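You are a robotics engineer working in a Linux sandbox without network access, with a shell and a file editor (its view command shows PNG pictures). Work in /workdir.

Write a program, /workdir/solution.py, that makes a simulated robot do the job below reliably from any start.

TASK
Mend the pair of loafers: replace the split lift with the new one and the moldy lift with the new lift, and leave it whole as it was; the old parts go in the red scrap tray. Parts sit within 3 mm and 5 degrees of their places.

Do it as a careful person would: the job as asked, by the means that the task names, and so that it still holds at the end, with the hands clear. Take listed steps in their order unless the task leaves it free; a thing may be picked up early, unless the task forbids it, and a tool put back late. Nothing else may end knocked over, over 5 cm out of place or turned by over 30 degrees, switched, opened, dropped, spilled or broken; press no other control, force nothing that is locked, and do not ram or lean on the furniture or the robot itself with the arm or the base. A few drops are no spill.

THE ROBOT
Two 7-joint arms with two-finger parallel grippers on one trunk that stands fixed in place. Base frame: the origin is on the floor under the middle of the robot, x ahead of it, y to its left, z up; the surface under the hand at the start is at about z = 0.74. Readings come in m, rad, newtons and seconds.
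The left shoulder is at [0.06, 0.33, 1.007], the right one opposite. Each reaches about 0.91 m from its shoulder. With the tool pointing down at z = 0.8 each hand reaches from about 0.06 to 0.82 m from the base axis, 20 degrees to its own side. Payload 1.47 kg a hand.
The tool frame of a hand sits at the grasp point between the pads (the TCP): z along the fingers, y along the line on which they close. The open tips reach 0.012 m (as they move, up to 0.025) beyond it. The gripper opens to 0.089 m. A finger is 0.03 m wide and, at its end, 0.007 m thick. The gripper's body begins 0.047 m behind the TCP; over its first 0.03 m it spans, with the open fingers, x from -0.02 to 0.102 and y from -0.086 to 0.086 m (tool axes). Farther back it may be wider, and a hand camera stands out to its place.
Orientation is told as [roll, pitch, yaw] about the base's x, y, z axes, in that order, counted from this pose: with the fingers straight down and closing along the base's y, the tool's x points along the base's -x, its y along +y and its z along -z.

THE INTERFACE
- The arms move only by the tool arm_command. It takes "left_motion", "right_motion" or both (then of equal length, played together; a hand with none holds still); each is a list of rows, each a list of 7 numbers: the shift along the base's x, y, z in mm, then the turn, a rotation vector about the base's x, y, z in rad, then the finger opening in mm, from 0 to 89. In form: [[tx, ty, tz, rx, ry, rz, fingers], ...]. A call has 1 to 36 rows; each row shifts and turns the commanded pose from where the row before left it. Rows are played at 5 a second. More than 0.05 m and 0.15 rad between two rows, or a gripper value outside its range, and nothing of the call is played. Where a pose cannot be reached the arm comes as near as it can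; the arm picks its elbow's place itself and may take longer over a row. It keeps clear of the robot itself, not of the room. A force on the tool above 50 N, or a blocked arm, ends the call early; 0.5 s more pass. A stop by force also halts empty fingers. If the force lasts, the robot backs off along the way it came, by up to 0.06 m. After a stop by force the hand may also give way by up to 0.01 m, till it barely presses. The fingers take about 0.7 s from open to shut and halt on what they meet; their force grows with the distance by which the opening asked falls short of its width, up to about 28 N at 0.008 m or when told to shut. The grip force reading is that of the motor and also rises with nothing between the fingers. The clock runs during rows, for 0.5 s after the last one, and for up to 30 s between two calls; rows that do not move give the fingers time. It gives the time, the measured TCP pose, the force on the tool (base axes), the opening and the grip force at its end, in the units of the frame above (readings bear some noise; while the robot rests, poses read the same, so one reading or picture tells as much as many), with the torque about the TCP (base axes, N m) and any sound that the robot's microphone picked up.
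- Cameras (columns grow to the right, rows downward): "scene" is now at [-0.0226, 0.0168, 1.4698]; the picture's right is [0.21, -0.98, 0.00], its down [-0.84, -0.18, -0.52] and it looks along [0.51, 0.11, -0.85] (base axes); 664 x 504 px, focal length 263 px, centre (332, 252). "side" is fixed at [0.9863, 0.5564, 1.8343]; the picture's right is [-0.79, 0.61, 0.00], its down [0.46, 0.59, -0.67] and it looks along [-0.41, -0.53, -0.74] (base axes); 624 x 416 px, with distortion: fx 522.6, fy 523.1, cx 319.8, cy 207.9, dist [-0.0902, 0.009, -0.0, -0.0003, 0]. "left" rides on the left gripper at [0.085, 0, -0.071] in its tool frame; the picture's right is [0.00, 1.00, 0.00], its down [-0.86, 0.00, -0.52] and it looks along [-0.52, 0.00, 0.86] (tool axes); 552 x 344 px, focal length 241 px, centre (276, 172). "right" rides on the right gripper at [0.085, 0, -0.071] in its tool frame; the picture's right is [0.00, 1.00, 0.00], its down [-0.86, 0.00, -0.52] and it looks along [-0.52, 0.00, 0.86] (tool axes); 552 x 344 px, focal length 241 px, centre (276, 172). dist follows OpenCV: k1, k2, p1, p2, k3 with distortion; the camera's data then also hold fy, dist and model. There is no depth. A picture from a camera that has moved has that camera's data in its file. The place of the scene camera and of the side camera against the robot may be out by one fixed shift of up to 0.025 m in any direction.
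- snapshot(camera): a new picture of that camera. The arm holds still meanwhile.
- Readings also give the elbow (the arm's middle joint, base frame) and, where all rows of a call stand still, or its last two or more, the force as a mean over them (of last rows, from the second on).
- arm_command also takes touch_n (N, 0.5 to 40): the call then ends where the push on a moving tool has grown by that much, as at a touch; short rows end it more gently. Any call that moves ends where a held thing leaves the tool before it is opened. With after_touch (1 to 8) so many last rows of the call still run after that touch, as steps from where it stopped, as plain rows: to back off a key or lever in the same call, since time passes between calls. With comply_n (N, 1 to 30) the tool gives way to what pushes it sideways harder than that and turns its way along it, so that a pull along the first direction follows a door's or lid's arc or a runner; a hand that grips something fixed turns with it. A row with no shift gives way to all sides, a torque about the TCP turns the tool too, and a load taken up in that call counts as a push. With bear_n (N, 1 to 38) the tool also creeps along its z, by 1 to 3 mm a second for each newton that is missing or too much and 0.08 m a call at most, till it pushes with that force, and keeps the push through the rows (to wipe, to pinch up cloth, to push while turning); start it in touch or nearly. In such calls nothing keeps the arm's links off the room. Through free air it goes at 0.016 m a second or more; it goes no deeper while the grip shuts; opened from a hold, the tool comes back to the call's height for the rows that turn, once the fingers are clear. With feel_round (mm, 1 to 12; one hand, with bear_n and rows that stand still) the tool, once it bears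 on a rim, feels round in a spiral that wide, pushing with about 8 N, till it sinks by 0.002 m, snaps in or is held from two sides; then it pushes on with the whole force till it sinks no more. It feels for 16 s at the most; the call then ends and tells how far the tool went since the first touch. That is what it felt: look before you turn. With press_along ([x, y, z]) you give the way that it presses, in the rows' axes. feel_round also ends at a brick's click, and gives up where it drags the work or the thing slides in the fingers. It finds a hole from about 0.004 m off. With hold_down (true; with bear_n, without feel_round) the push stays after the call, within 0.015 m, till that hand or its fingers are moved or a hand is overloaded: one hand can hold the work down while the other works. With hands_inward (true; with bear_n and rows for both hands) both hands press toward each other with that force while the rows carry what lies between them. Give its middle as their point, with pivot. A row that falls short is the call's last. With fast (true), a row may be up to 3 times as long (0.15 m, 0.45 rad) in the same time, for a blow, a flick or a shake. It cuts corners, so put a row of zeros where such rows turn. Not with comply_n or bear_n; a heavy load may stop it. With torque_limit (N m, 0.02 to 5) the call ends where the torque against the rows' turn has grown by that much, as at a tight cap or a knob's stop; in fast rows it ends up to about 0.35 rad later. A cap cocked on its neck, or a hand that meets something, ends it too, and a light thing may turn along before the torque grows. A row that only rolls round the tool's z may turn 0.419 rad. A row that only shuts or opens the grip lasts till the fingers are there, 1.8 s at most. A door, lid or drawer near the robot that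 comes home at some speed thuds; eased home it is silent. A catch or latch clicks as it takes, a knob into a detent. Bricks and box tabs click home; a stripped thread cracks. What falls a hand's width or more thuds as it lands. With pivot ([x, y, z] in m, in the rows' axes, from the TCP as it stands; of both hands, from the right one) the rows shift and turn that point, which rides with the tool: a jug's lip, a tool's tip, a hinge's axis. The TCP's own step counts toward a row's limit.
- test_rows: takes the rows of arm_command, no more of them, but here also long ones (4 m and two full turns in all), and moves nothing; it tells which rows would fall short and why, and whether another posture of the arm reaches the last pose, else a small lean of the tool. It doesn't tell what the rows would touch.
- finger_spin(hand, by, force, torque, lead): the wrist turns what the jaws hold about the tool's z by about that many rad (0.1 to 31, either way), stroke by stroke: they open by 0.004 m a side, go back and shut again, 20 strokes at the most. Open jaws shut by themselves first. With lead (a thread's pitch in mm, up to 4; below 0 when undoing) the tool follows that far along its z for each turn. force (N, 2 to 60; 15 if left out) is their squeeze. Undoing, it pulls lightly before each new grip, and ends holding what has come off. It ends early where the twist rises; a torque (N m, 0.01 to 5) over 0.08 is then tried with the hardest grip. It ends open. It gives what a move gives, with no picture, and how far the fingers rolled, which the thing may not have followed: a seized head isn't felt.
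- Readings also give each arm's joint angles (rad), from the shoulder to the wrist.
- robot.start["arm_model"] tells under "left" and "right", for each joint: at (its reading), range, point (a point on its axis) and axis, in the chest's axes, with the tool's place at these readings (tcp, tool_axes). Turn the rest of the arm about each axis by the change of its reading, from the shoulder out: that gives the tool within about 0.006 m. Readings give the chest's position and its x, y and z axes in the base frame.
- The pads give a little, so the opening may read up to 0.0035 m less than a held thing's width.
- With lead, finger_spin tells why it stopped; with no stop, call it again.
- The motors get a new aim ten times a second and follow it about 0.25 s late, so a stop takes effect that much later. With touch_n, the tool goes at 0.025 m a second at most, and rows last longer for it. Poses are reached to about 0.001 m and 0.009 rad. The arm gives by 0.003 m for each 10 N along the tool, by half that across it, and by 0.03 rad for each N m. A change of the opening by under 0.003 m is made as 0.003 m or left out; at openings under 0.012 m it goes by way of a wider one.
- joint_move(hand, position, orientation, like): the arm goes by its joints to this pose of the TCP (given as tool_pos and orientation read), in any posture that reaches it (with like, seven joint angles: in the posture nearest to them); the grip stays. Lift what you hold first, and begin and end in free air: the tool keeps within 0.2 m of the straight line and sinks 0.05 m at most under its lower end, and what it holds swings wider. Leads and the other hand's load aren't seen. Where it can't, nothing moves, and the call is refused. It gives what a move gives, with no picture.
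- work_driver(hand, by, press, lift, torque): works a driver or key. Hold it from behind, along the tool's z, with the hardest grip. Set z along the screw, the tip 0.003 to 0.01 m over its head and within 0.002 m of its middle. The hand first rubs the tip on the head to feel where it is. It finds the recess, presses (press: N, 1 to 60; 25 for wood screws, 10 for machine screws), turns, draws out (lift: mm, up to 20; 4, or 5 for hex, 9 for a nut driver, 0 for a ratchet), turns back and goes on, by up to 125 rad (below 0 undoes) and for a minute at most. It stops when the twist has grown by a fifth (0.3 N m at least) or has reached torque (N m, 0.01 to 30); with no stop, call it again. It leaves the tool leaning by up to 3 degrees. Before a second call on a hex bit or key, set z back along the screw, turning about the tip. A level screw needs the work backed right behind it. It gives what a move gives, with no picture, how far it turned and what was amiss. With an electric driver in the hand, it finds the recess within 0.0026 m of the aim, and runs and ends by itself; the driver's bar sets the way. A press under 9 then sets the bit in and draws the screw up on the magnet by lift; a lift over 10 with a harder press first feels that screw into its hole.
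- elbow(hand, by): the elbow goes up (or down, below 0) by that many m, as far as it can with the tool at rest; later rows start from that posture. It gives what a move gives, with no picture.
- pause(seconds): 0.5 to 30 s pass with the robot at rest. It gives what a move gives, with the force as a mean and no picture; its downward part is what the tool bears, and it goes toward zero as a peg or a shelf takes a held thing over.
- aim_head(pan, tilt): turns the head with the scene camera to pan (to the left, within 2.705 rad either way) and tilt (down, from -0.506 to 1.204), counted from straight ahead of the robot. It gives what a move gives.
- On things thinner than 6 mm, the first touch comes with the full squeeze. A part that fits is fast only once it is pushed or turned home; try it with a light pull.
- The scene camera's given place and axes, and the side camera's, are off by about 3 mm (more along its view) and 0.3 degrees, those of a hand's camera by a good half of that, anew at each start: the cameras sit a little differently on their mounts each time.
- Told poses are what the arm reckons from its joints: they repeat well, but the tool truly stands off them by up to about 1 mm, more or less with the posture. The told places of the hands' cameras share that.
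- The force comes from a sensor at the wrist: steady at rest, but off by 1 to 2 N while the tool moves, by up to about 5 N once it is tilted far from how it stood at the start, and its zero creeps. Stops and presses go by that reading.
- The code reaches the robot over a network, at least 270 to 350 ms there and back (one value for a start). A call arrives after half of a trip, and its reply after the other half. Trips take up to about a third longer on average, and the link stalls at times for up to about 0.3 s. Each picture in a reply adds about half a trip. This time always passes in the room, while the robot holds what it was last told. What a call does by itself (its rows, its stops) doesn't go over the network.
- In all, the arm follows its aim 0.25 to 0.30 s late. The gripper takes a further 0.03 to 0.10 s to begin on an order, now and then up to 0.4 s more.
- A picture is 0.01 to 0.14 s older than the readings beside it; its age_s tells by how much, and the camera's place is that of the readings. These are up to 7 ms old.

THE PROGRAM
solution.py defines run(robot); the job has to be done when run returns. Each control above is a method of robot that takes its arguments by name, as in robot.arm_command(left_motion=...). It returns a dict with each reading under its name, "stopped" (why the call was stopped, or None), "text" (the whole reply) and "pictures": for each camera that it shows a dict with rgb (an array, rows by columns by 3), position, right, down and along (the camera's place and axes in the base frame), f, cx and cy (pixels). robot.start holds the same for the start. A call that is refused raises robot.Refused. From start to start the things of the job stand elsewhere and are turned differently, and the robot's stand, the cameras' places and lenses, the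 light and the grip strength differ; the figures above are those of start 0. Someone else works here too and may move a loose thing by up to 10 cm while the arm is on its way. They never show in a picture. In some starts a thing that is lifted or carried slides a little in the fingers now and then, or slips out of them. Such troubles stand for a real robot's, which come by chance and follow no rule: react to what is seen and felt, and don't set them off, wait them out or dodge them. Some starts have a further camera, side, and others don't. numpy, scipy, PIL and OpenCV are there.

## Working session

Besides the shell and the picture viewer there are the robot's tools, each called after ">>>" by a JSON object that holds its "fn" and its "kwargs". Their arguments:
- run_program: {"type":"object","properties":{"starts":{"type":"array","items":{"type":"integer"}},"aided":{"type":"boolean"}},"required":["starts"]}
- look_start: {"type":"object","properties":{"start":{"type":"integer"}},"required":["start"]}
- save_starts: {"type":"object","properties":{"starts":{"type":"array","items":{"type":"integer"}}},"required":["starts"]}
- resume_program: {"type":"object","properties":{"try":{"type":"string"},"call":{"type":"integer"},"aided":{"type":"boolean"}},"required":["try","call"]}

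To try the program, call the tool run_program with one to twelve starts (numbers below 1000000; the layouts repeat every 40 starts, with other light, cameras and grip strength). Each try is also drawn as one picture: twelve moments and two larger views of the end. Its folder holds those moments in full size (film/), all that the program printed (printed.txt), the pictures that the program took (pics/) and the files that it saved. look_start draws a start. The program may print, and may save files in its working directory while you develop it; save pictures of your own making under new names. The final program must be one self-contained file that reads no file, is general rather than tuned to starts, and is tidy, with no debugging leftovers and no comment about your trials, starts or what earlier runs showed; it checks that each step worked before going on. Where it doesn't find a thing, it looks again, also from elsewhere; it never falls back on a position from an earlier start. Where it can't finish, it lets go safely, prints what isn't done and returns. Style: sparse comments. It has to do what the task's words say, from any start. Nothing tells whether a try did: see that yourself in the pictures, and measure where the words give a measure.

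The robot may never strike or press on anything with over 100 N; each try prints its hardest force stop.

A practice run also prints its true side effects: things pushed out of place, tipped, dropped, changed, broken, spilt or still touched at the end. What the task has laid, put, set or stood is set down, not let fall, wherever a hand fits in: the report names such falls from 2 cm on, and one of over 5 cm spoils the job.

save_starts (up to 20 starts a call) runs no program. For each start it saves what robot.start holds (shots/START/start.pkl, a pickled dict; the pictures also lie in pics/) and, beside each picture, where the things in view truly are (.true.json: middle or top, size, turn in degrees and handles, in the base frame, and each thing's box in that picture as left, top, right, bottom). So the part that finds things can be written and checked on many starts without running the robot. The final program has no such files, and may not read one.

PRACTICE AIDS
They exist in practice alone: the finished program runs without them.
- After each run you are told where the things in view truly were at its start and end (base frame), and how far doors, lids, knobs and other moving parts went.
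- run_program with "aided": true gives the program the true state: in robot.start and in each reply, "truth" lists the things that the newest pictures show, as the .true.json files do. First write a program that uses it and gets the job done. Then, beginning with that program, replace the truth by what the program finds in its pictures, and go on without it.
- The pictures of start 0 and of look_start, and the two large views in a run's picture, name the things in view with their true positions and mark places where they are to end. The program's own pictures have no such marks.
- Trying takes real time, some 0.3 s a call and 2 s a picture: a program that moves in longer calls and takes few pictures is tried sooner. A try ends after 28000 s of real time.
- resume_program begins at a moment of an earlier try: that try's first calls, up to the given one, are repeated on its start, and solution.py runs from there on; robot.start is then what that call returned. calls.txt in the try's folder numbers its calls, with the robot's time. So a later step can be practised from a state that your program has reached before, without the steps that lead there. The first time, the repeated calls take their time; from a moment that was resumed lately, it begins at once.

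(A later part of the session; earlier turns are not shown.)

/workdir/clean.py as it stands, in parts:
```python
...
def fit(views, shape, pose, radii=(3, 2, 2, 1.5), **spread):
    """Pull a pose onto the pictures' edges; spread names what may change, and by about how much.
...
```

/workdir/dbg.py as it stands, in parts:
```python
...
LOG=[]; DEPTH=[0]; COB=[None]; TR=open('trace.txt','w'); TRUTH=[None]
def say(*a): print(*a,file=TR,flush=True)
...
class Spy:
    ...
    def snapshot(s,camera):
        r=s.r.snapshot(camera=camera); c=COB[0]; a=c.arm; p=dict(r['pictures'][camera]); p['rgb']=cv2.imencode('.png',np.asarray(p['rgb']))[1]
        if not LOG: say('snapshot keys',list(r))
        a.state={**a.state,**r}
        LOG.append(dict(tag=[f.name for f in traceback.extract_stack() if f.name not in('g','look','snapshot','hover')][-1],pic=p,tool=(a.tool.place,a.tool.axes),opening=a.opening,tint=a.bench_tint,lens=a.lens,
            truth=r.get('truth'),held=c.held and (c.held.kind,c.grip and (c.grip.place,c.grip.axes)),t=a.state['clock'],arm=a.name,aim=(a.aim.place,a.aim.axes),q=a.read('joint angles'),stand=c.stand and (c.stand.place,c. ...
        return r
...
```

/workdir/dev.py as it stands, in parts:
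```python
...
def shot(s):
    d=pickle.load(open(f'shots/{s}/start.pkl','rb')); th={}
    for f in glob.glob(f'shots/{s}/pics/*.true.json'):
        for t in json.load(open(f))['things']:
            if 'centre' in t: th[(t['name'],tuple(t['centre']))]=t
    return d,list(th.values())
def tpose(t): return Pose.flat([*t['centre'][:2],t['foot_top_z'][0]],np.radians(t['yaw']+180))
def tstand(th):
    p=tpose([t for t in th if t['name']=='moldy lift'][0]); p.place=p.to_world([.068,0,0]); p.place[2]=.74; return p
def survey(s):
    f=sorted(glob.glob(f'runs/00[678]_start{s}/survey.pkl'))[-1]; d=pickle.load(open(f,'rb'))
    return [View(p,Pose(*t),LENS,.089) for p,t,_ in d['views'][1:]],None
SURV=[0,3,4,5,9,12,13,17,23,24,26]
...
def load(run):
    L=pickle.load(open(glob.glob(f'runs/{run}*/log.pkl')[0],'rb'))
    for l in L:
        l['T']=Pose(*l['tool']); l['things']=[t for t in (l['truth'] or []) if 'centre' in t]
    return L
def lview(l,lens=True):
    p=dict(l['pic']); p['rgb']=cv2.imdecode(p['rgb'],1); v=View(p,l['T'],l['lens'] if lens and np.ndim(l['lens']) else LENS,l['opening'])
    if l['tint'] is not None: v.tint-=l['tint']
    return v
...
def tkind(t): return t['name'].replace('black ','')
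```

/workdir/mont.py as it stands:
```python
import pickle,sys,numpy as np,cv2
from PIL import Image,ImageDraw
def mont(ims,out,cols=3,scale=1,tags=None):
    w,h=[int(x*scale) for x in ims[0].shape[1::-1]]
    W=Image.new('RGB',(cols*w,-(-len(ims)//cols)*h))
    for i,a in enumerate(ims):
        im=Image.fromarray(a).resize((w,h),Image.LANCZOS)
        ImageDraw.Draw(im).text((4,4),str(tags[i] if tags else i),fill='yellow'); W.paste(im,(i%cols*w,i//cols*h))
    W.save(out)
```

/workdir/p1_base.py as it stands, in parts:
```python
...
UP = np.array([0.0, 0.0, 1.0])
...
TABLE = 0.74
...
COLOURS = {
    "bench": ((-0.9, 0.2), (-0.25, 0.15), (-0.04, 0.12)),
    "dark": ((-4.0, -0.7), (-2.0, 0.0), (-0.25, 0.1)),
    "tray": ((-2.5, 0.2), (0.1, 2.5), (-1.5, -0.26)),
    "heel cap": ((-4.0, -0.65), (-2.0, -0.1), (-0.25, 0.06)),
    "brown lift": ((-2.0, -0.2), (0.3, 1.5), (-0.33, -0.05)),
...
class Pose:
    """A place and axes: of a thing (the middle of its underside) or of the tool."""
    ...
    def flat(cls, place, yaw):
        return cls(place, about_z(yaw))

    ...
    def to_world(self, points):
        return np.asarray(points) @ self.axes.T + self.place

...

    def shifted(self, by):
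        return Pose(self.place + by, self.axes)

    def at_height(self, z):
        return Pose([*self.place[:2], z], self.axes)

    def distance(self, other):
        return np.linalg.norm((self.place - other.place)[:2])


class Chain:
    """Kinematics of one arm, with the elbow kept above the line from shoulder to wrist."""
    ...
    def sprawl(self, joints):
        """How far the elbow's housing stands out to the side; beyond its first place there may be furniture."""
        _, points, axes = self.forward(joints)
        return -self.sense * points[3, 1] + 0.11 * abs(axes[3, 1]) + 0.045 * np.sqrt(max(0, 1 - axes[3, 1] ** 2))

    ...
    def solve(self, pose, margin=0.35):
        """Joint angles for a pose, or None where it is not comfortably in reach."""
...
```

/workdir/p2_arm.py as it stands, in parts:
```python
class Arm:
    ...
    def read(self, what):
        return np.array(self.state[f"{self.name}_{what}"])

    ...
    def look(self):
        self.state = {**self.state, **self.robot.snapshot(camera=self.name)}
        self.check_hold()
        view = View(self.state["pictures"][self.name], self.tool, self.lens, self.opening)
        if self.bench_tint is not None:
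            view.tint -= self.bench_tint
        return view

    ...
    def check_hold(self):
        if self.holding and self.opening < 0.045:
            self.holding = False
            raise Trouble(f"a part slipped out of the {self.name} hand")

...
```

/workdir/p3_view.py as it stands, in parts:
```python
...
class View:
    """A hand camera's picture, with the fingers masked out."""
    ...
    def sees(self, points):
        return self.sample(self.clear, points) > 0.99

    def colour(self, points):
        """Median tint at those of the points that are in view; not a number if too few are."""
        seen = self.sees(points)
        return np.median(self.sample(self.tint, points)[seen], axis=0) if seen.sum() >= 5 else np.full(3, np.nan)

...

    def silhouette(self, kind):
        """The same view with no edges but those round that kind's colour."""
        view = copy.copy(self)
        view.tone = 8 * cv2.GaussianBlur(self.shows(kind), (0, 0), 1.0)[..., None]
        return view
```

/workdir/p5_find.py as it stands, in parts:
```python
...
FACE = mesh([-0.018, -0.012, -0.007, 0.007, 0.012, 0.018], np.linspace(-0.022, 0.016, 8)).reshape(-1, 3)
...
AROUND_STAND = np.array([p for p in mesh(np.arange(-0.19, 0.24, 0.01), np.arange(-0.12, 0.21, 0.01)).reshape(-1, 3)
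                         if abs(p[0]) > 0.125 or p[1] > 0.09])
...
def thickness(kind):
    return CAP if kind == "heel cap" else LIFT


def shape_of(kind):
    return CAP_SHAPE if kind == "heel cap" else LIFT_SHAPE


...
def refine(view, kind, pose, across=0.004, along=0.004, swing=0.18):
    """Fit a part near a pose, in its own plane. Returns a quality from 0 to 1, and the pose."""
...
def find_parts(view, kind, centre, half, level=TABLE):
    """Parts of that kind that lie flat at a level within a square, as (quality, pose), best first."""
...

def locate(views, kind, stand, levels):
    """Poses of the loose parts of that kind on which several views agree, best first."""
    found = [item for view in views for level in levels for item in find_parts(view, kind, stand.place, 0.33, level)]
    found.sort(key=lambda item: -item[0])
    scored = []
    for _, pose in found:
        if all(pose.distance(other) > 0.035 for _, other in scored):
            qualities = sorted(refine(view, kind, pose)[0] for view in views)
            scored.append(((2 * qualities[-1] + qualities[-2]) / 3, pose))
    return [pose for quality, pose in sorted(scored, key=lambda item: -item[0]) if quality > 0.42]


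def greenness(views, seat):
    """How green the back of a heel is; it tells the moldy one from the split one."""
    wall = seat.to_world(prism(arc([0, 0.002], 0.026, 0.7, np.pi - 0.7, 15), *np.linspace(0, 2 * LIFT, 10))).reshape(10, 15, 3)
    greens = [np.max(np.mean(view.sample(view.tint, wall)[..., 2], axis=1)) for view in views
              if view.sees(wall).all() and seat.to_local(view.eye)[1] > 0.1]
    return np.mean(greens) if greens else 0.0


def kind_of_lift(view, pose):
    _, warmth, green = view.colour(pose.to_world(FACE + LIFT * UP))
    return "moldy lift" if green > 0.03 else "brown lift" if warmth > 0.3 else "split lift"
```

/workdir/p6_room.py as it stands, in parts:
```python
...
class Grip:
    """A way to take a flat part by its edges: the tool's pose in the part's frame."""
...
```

View /workdir/v/a.png

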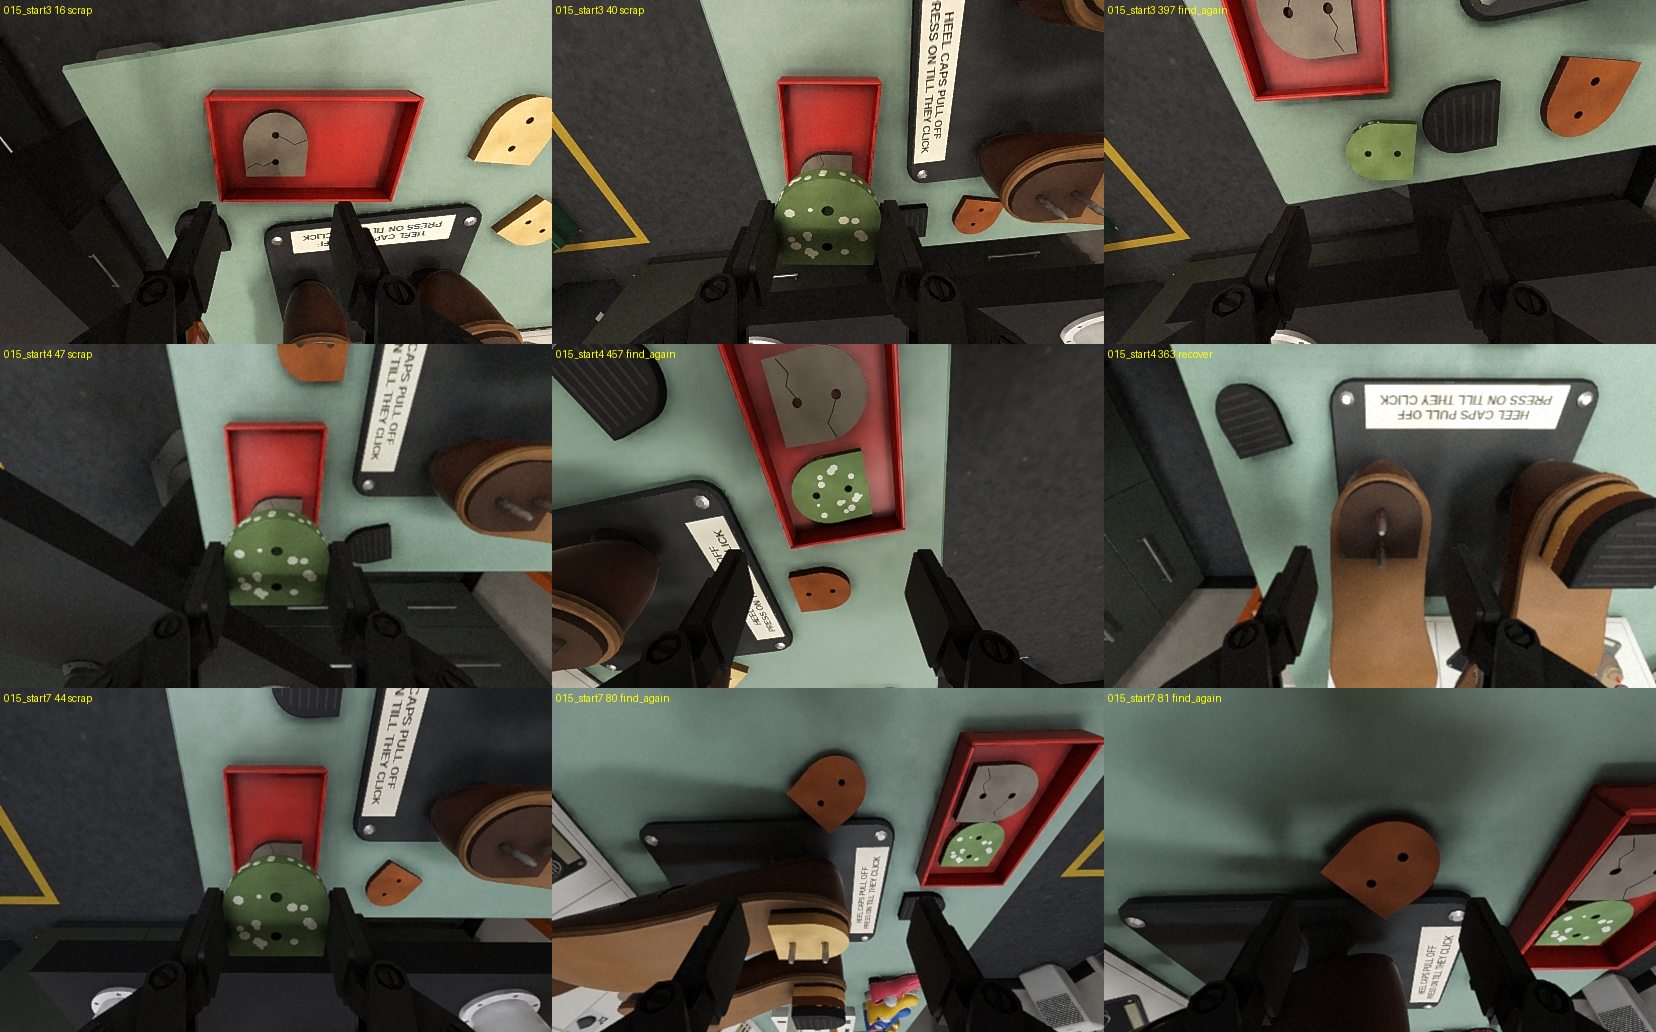

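```bash
cd /workdir; sed -n '162,178p' runs/015_start7/trace.txt | grep -v "lower" | cut -c1-170; echo; sed -n '52,62p' runs/015_start1/trace.txt | cut -c1-150; grep -n "^1[0-3][0-9] " runs/015_start1/calls.txt | sed -n '14,24p'; cat > t.py <<'E'
from dev import *
ims=[];tags=[]
for r,ids in (('015_start1',(24,25,33)),('015_start7',(70,71,72))):
    L=load(r)
    for i in ids:
        l=L[i]; ims.append(lview(l).rgb.astype(np.uint8)); tags.append(f'{r} {i} {l["tag"]} {l["opening"]}')
        print(r,i,[(t['centre'],t['yaw'],t['foot_top_z']) for t in l['things'] if t['name']=='brown lift' and t['centre'][2]<.8],np.round(l['T'].place,4))
mont(ims,'v/a.png',3,.9,tags)
E
python t.py
```

```text
  refine(new lift,P(0.4423,-0.0893,0.8380;0.0)) -> (0.8382,P(0.4423,-0.0895,0.8380;-0.3))  [t533 pic69]
 sits_on(HP(0.4423,-0.0893,0.8380;0.0),new lift,.) -> True  [t533 pic69]
put_on(HP(0.4423,-0.0893,0.8380;0.0)) -> None  [t533 pic69]
 plan_grip(brown lift,HP(0.4423,-0.0893,0.8380;0.0)) -> (brown lift@P(0.3367,-0.0671,0.7400;59.6),left,G(-15,0.15))  [t533 pic69]
  refine(brown lift,P(0.3367,-0.0671,0.7400;59.6)) -> (0.8697,P(0.3375,-0.0665,0.7400;59.8))  [t542 pic70]
 find_again(brown lift@P(0.3375,-0.0665,0.7400;59.8)) -> 0.0012  [t542 pic70]
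  refine(brown lift,P(0.3375,-0.0665,0.7400;59.8)) -> (0.8679,P(0.3378,-0.0659,0.7400;59.3))  [t549 pic71]
 find_again(brown lift@P(0.3378,-0.0659,0.7400;59.3)) -> 0.0010  [t549 pic71]
  refine(brown lift,P(0.3378,-0.0659,0.7400;59.3),0.0060,0.0060,0.9000) -> (0.7786,P(0.3384,-0.0657,0.7400;59.3))  [t555 pic72]
 close(brown lift@P(0.3378,-0.0659,0.7400;59.3),G(-15,0.15)) -> True  [t555 pic72]
pick_up(brown lift,HP(0.4423,-0.0893,0.8380;0.0)) -> None  [t557 pic72]
 plan_place(.,.,.,0.0120,HP(0.4423,-0.0893,0.8380;0.0)) -> P(0.6266,0.0603,0.7400;29.8)  [t557 pic72]
   >> jump failed Trouble a part slipped out of the left hand
   >> jump 1.5 dq 0.75 err 0.0 stopped (left hand): the held thing left the tool; the commanded pose is now the measured one thud P(0.3975,-0.0637,0.9096;39.3)
park !! Trouble a part slipped out of the left hand [t561 pic72]

 plan_grip(brown lift,HP(0.5778,-0.1849,0.8380;-0.5)) -> (brown lift@P(0.7144,-0.2940,0.7400;-0.1),right,G(-90,0.00))  [t172 pic22]
  refine(brown lift,P(0.7144,-0.2940,0.7400;-0.1)) -> (0.8916,P(0.7136,-0.2933,0.7400;0.2))  [t178 pic23]
 find_again(brown lift@P(0.7136,-0.2933,0.7400;0.2)) -> 0.0013  [t178 pic23]
 lower(0.7947,5) -> 0.0002 [-0.1 -0.2  0. ] [t185 pic23]
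  refine(brown lift,P(0.7136,-0.2933,0.7400;0.2)) -> (0.8557,P(0.7145,-0.2939,0.7400;0.2))  [t185 pic24]
 find_again(brown lift@P(0.7145,-0.2939,0.7400;0.2)) -> 0.0011  [t185 pic24]
 lower(0.7647,5) -> -0.0003 [-0.2 -0.1  0.3] [t189 pic24]
  refine(brown lift,P(0.7143,-0.2939,0.7400;0.2),0.0000,0.0060,0.0600) -> (0.6087,P(0.7143,-0.2938,0.7400;0.3))  [t191 pic25]
 close(brown lift@P(0.7145,-0.2939,0.7400;0.2),G(-90,0.00)) -> True  [t191 pic25]
pick_up(brown lift,HP(0.5778,-0.1849,0.8380;-0.5)) -> None  [t193 pic25]
   >> 194.9 None stopped in row 5 (right hand): the held thing left the tool; the commanded pose is now the measured one P(0.7148,-0.2952,0.8894;-89.8
113:113 196.0 s arm_command
114:114 198.1 s arm_command
115:115 199.9 s joint_move
116:116 201.2 s arm_command
117:117 201.5 s snapshot
118:118 203.8 s arm_command
119:119 205.9 s joint_move
120:120 206.2 s snapshot
121:121 207.7 s arm_command
122:122 210.5 s joint_move
123:123 210.8 s snapshotTraceback (most recent call last):
  File "/workdir/t.py", line 6, in <module>
    l=L[i]; ims.append(lview(l).rgb.astype(np.uint8)); tags.append(f'{r} {i} {l["tag"]} {l["opening"]}')
      ~^^^
IndexError: list index out of range
```

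View /workdir/v/a.png

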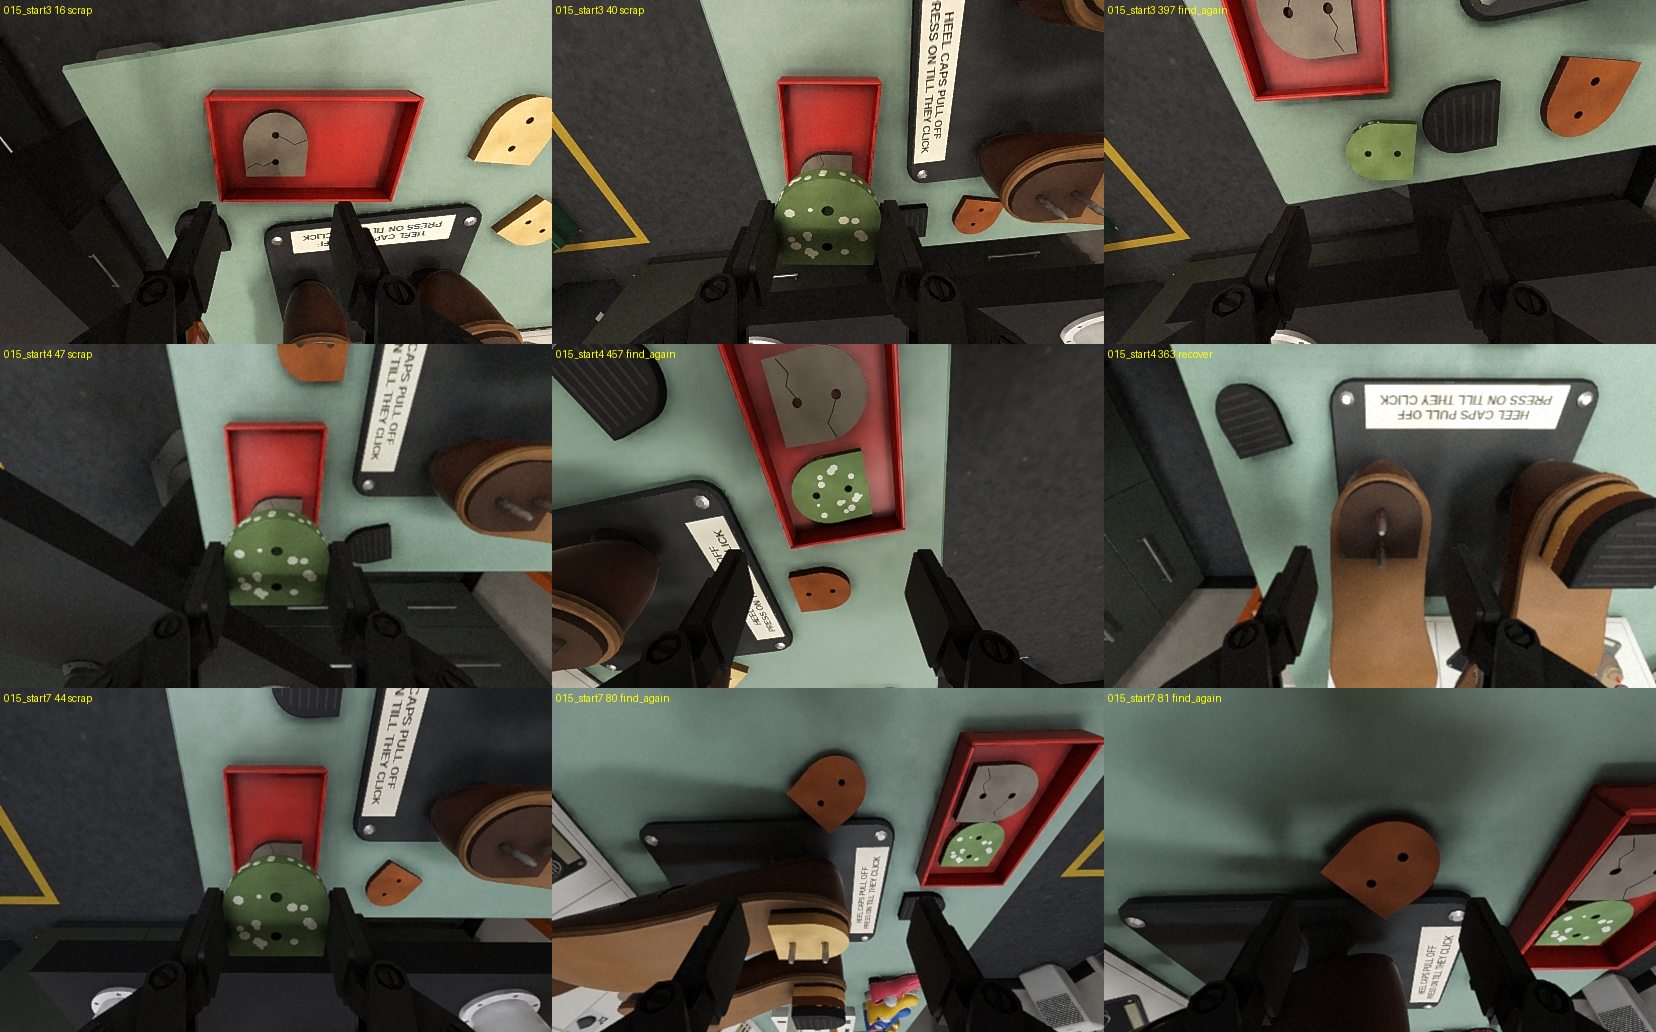

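```bash
cd /workdir; sed -i "s#glob.glob(f'runs/{run}\*/log.pkl')\[0\]#(glob.glob(f'runs/{run}/log.pkl')+glob.glob(f'runs/{run}*/log.pkl'))[0]#" dev.py
python - <<'E'
def sub(f,a,b):
    s=open(f).read(); assert s.count(a)==1,(f,a,s.count(a)); open(f,'w').write(s.replace(a,b))
sub('p2_arm.py','''        self.state = {**self.state, **self.robot.snapshot(camera=self.name)}
        self.check_hold()
        view = View(self.state["pictures"][self.name], self.tool, self.lens, self.opening)
''','''        view = View(self.robot.snapshot(camera=self.name)["pictures"][self.name], self.tool, self.lens, self.opening)
''')
sub('dbg.py',"        if not LOG: say('snapshot keys',list(r))\n        a.state={**a.state,**r}\n","")
E
cat > t.py <<'E'
from dev import *
d,th=shot(12); ch=Chain(d['arm_model']['left'],np.array(d['chest position']),np.array(d['chest axes']))
print(np.round(ch.range,2).tolist(),ch.room)
g=Grip(np.radians(135),-.2); p=Pose.flat([.3298,.1014,.74],np.radians(-119.9))@g.tool
for z in (0,.05,.1,.12,.15,.2,.28):
    q=p.shifted(z*UP); r=ch.range.copy(); room=ch.room
    ch.range=np.array([[-9,9]]*7); ch.room=9; j=ch.solve(q,.1); ch.range=r; ch.room=room
    print(z,np.round(j,2),round(ch.sprawl(j),3),ch.solve(q,.1) is not None)
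E
python t.py
```

```text
[[-3.05, 3.05], [-2.02, 2.06], [-3.05, 3.05], [-0.05, 3.16], [-3.05, 3.05], [-1.66, 3.11], [-3.05, 3.05]] 0.47
0 [ 0.7   0.03  0.    2.74 -0.59  0.3  -1.62] 0.404 True
0.05 [ 0.74 -0.16  0.    2.75 -0.38  0.47 -1.8 ] 0.438 True
0.1 [ 0.77 -0.31  0.    2.71 -0.28  0.66 -1.89] 0.468 True
0.12 [ 0.78 -0.36  0.    2.69 -0.26  0.73 -1.92] 0.478 False
0.15 [ 0.78 -0.42  0.    2.64 -0.23  0.84 -1.94] 0.49 False
0.2 [ 0.8  -0.49  0.    2.54 -0.21  1.   -1.98] 0.504 False
0.28 [ 0.81 -0.53  0.    2.34 -0.19  1.24 -2.02] 0.513 False
```

```bash
cd /workdir; python - <<'E'
def sub(f,a,b):
    s=open(f).read(); assert s.count(a)==1,(f,a,s.count(a)); open(f,'w').write(s.replace(a,b))
s=open('p5_find.py').read()
a=s.index('def locate('); b=s.index('def greenness')
s=s[:a]+'''def triangulate(views, kind, pose):
    """Fit a part's height and tilt as well, from several views. Returns a quality and the pose."""
    top = thickness(kind) * UP
    for slack in (0.01, 0.004, 0.004):
        sightings = sorted(((*refine(view, kind, pose, slack, slack), view) for view in views), key=lambda item: -item[0])
        sightings = [item for item in sightings if item[0] > max(0.25, 0.55 * sightings[0][0])]
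        if len(sightings) < 2:
            return 0.0, pose
        points = np.array([seen.to_world(top) for _, seen, _ in sightings])
        rays = points - [view.eye for _, _, view in sightings]
        across = np.array([1.002 * np.eye(3) - np.outer(ray, ray) / (ray @ ray) for ray in rays])
        centre = np.linalg.solve(across.sum(axis=0), np.einsum("nij,nj->i", across, points))
        aligned = [view.shifted(weight @ (centre - point)) for (_, _, view), weight, point in zip(sightings, across, points)]
        pose = fit(aligned, shape_of(kind), sightings[0][1].shifted(centre - points[0]), x=0.002, y=0.002, pitch=0.1, roll=0.1, yaw=0.1)[0]
    return (2 * sightings[0][0] + sightings[1][0]) / 3, pose


def locate(views, kind, stand, levels):
    """Poses of the loose parts of that kind on which several views agree, best first."""
    found = [item for view in views for level in levels for item in find_parts(view, kind, stand.place, 0.33, level)]
    tried, scored = [], []
    for _, pose in sorted(found, key=lambda item: -item[0]):
        if all(np.linalg.norm(pose.place - other.place) > 0.03 for other in tried):
            tried.append(pose)
            scored.append(triangulate(views, kind, pose))
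    poses = []
    for quality, pose in sorted(scored, key=lambda item: -item[0]):
        if quality > 0.42 and all(pose.distance(other) > 0.03 for other in poses):
            poses.append(pose)
    return poses


'''+s[b:]
open('p5_find.py','w').write(s)
sub('p3_view.py','''    def silhouette(self''','''    def shifted(self, by):
        view = copy.copy(self)
        view.eye = self.eye + by
        return view

    def silhouette(self''')
E
cat > t.py <<'E'
from dev import *
def rep(tag,views,stand,kind,things):
    t0=time.time(); out=[]
    for p in locate(views,kind,stand,(TABLE+.005,)):
        t=min(things,key=lambda t:np.linalg.norm(np.array(t['centre'])-p.place)); c=p.to_world(thickness(kind)/2*UP)
        out.append(f"q{triangulate(views,kind,p)[0]:.2f} d{np.round(1000*(c-t['centre'])).astype(int).tolist()} z{1000*(p.place[2]-TABLE):.0f} tilt{np.degrees(np.arccos(p.axes[2,2])):.0f} {'' if kind in t['name'] else 'WRONG'}")
    print(tag,kind[:5],out,round(time.time()-t0,1))
for r,i0 in (('015_start1',27),('015_start3',391),('015_start4',364),('015_start4',418),('015_start7',74)):
    L=load(r); ls=L[i0:i0+6]; views=[lview(l) for l in ls]; things=sum((l['things'] for l in ls),[]); stand=Pose(*ls[0]['stand'])
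    for kind in ('new lift','brown lift','heel cap','moldy lift','split lift'): rep(r[4:]+f' {i0}',views,stand,kind,things)
for s in SURV:
    views,_=survey(s); d,th=shot(s); st=tstand(th); b=views[2].colour(st.to_world(AROUND_STAND))
    for v in views: v.tint-=b
    rep(s,views,st,'new lift',th)
E
python t.py
```

```text
start1 27 new l ['q0.92 d[-1, 3, 2] z2 tilt1 ', 'q0.43 d[-21, -18, -59] z-36 tilt1 WRONG'] 3.0
start1 27 brown ['q0.82 d[1, 1, -1] z-2 tilt1 '] 2.1
start1 27 heel  ['q0.98 d[-1, 2, -1] z-1 tilt1 '] 3.0
start1 27 moldy [] 1.1
start1 27 split ['q0.87 d[0, 3, 5] z8 tilt1 ', 'q0.86 d[0, 2, -1] z-1 tilt1 WRONG'] 3.1
start3 391 new l ['q0.94 d[-1, 1, 2] z1 tilt0 ', 'q0.44 d[-6, -4, -19] z14 tilt2 WRONG'] 3.0
start3 391 brown ['q0.94 d[0, 0, 2] z1 tilt2 '] 1.9
start3 391 heel  ['q0.97 d[0, -1, 1] z1 tilt3 ', 'q0.52 d[10, 40, -119] z9 tilt14 WRONG'] 3.8
start3 391 moldy [] 1.2
start3 391 split ['q0.80 d[0, -2, -1] z-1 tilt4 WRONG', 'q0.62 d[0, 1, 3] z7 tilt2 '] 3.1
start4 364 new l ['q0.83 d[-1, -1, 2] z2 tilt3 ', 'q0.82 d[-1, -2, 1] z0 tilt3 WRONG'] 2.9
start4 364 brown ['q0.89 d[-1, -2, 0] z-0 tilt1 '] 2.2
start4 364 heel  ['q0.96 d[1, -2, 2] z2 tilt10 ', 'q0.59 d[-23, 48, -104] z24 tilt11 WRONG'] 3.0
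start4 364 moldy ['q0.61 d[0, -3, 3] z3 tilt4 '] 1.7
start4 364 split ['q0.77 d[1, -2, 2] z2 tilt9 WRONG'] 2.1
start4 418 new l ['q0.82 d[-1, -1, 2] z1 tilt3 ', 'q0.77 d[-2, -2, 0] z-0 tilt4 WRONG', 'q0.55 d[-1, -2, 2] z5 tilt1 WRONG'] 3.6
start4 418 brown ['q0.88 d[-2, -2, 0] z-1 tilt2 '] 2.2
start4 418 heel  ['q0.96 d[1, -2, 1] z1 tilt9 ', 'q0.60 d[-23, 52, -101] z27 tilt11 WRONG'] 3.1
start4 418 moldy ['q0.70 d[-1, -2, 2] z6 tilt1 '] 1.9
start4 418 split [] 1.9
start7 74 new l [] 1.4
start7 74 brown ['q0.84 d[1, 0, 0] z6 tilt13 '] 1.9
start7 74 heel  ['q0.97 d[0, 0, 1] z1 tilt4 '] 2.3
start7 74 moldy ['q0.70 d[0, 0, 5] z8 tilt11 '] 1.6
start7 74 split ['q0.79 d[1, 1, 7] z10 tilt2 ', 'q0.58 d[0, 0, -1] z-0 tilt5 WRONG'] 2.5
0 new l ['q0.87 d[-1, -2, 2] z2 tilt1 '] 2.6
3 new l ['q0.90 d[-1, 2, 2] z1 tilt10 ', 'q0.91 d[0, 2, 3] z2 tilt1 '] 2.7
4 new l ['q0.91 d[1, -1, 3] z2 tilt1 ', 'q0.85 d[2, -2, 4] z3 tilt2 '] 2.8
5 new l ['q0.86 d[-1, 2, 5] z5 tilt11 ', 'q0.91 d[-1, 1, 2] z2 tilt2 '] 2.5
9 new l ['q0.93 d[0, 3, 2] z1 tilt1 ', 'q0.90 d[0, 1, 4] z3 tilt0 '] 2.8
12 new l ['q0.83 d[0, -1, 8] z8 tilt11 ', 'q0.80 d[1, 1, 5] z5 tilt2 '] 2.5
13 new l ['q0.92 d[-2, 0, 1] z1 tilt1 ', 'q0.89 d[-1, 0, 2] z2 tilt1 '] 2.6
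17 new l ['q0.89 d[-1, 2, 1] z0 tilt0 ', 'q0.84 d[-1, 2, 2] z2 tilt1 '] 2.7
23 new l ['q0.83 d[-2, 1, 3] z2 tilt2 ', 'q0.78 d[-3, 1, 3] z3 tilt2 '] 3.0
24 new l ['q0.91 d[0, -1, 1] z1 tilt0 ', 'q0.89 d[0, 0, 0] z-0 tilt0 '] 2.6
26 new l ['q0.88 d[1, 2, 1] z1 tilt5 '] 2.2
```

```bash
cd /workdir; cat > tints.py <<'E'
from dev import *
import collections
S=collections.defaultdict(list)
for r in sorted(sum((glob.glob(f'runs/{p}*/log.pkl') for p in sys.argv[1:]),[])):
    r=r.split('/')[1]; L=load(r)
    for l in L[1:90]:
        if l['tint'] is None: continue
        v=None
        for t in l['things']:
            k=tkind(t)
            if k not in COLOURS or t['foot_top_z'][1]-t['foot_top_z'][0]>.0125: continue
            if any(np.linalg.norm(np.array(o['centre'])-t['centre']-.009*UP)<.004 for o in l['things']): continue
            if t['centre'][2]>.8 and np.linalg.norm((np.array(t['centre'])-l['T'].place)[:2])>.02: continue
            v=v or lview(l); f=tpose(t).to_world(FACE+thickness(k)*UP)
            if v.sees(f).all() and (t['centre'][2]>.8 or not l['held']): S[k,r[9:]].append(v.colour(f))
for k in ('new lift','brown lift','heel cap','moldy lift','split lift'):
    print(k,COLOURS[k])
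    for (kk,r),a in S.items():
        if kk==k:
            p=np.percentile(a,[8,50,92],axis=0); print('  ',r.ljust(3),len(a),'  '.join(' '.join(f'{x:5.2f}' for x in p[:,c]) + ' |' for c in range(3)))
E
python tints.py 015
```

```text
new lift ((-1.3, 0.5), (0.17, 1.1), (-0.08, 0.18))
   0   25 -1.64 -0.60  0.09 |   0.06  0.61  0.70 |  -0.07  0.03  0.05 |
   1   24 -0.69 -0.00  0.13 |   0.49  0.63  0.71 |   0.01  0.03  0.05 |
   12  11 -0.38  0.05  0.13 |   0.32  0.60  0.66 |   0.00  0.07  0.09 |
   3   20 -0.71  0.17  0.26 |   0.55  0.59  0.67 |   0.03  0.04  0.06 |
   4   34 -1.55 -0.12  0.13 |  -0.15  0.64  0.68 |  -0.09  0.04  0.05 |
   7   41 -0.86 -0.08  0.14 |   0.60  0.65  0.70 |   0.01  0.03  0.04 |
brown lift ((-2.0, -0.2), (0.3, 1.5), (-0.33, -0.05))
   0   14 -1.92 -1.50 -0.95 |   0.61  0.73  0.89 |  -0.13 -0.12 -0.10 |
   1   14 -1.86 -1.37 -0.71 |   0.54  0.71  0.91 |  -0.12 -0.11 -0.11 |
   12  4 -1.77 -1.47 -0.66 |   0.75  0.83  0.98 |  -0.10 -0.09 -0.05 |
   3   17 -1.70 -1.08 -0.64 |   0.62  0.81  0.94 |  -0.12 -0.11 -0.09 |
   4   17 -1.86 -1.12 -0.54 |   0.63  0.83  0.97 |  -0.12 -0.11 -0.09 |
   7   19 -1.88 -1.35 -0.65 |   0.58  0.76  0.88 |  -0.13 -0.12 -0.11 |
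heel cap ((-4.0, -0.65), (-2.0, -0.1), (-0.25, 0.06))
   0   12 -2.32 -1.86 -1.34 |  -0.68 -0.54 -0.43 |  -0.10 -0.10 -0.10 |
   1   14 -2.41 -1.57 -1.07 |  -0.74 -0.51 -0.36 |  -0.10 -0.10 -0.09 |
   12  10 -2.11 -1.04 -0.92 |  -0.58 -0.28 -0.24 |  -0.08 -0.08 -0.07 |
   3   14 -2.25 -1.80 -1.24 |  -0.71 -0.58 -0.43 |  -0.09 -0.09 -0.08 |
   4   22 -2.14 -1.35 -1.03 |  -0.66 -0.48 -0.35 |  -0.10 -0.09 -0.09 |
   7   27 -2.37 -1.40 -1.06 |  -0.73 -0.50 -0.39 |  -0.11 -0.10 -0.10 |
moldy lift ((-1.5, -0.1), (-0.4, 0.4), (0.06, 0.5))
   3   9 -0.98 -0.74 -0.69 |  -0.10 -0.02  0.00 |   0.22  0.23  0.23 |
   4   8 -0.84 -0.62 -0.57 |  -0.05  0.04  0.04 |   0.23  0.23  0.24 |
   7   14 -0.89 -0.27 -0.18 |  -0.03  0.14  0.17 |   0.15  0.18  0.22 |
split lift ((-1.6, -0.15), (-0.4, 0.3), (-0.2, 0.0))
   0   6 -1.59 -0.90 -0.54 |  -0.25 -0.03  0.06 |  -0.08 -0.08 -0.08 |
   1   10 -1.52 -0.35 -0.20 |  -0.25  0.09  0.14 |  -0.09 -0.09 -0.08 |
   12  5 -1.48 -0.91 -0.30 |  -0.16  0.01  0.14 |  -0.06 -0.06 -0.05 |
   3   5 -1.36 -0.82 -0.48 |  -0.22 -0.06  0.05 |  -0.08 -0.07 -0.07 |
   4   6 -1.28 -0.55 -0.31 |  -0.16  0.03  0.10 |  -0.08 -0.08 -0.07 |
   7   16 -1.19 -0.35 -0.18 |  -0.16  0.07  0.12 |  -0.09 -0.08 -0.08 |
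```

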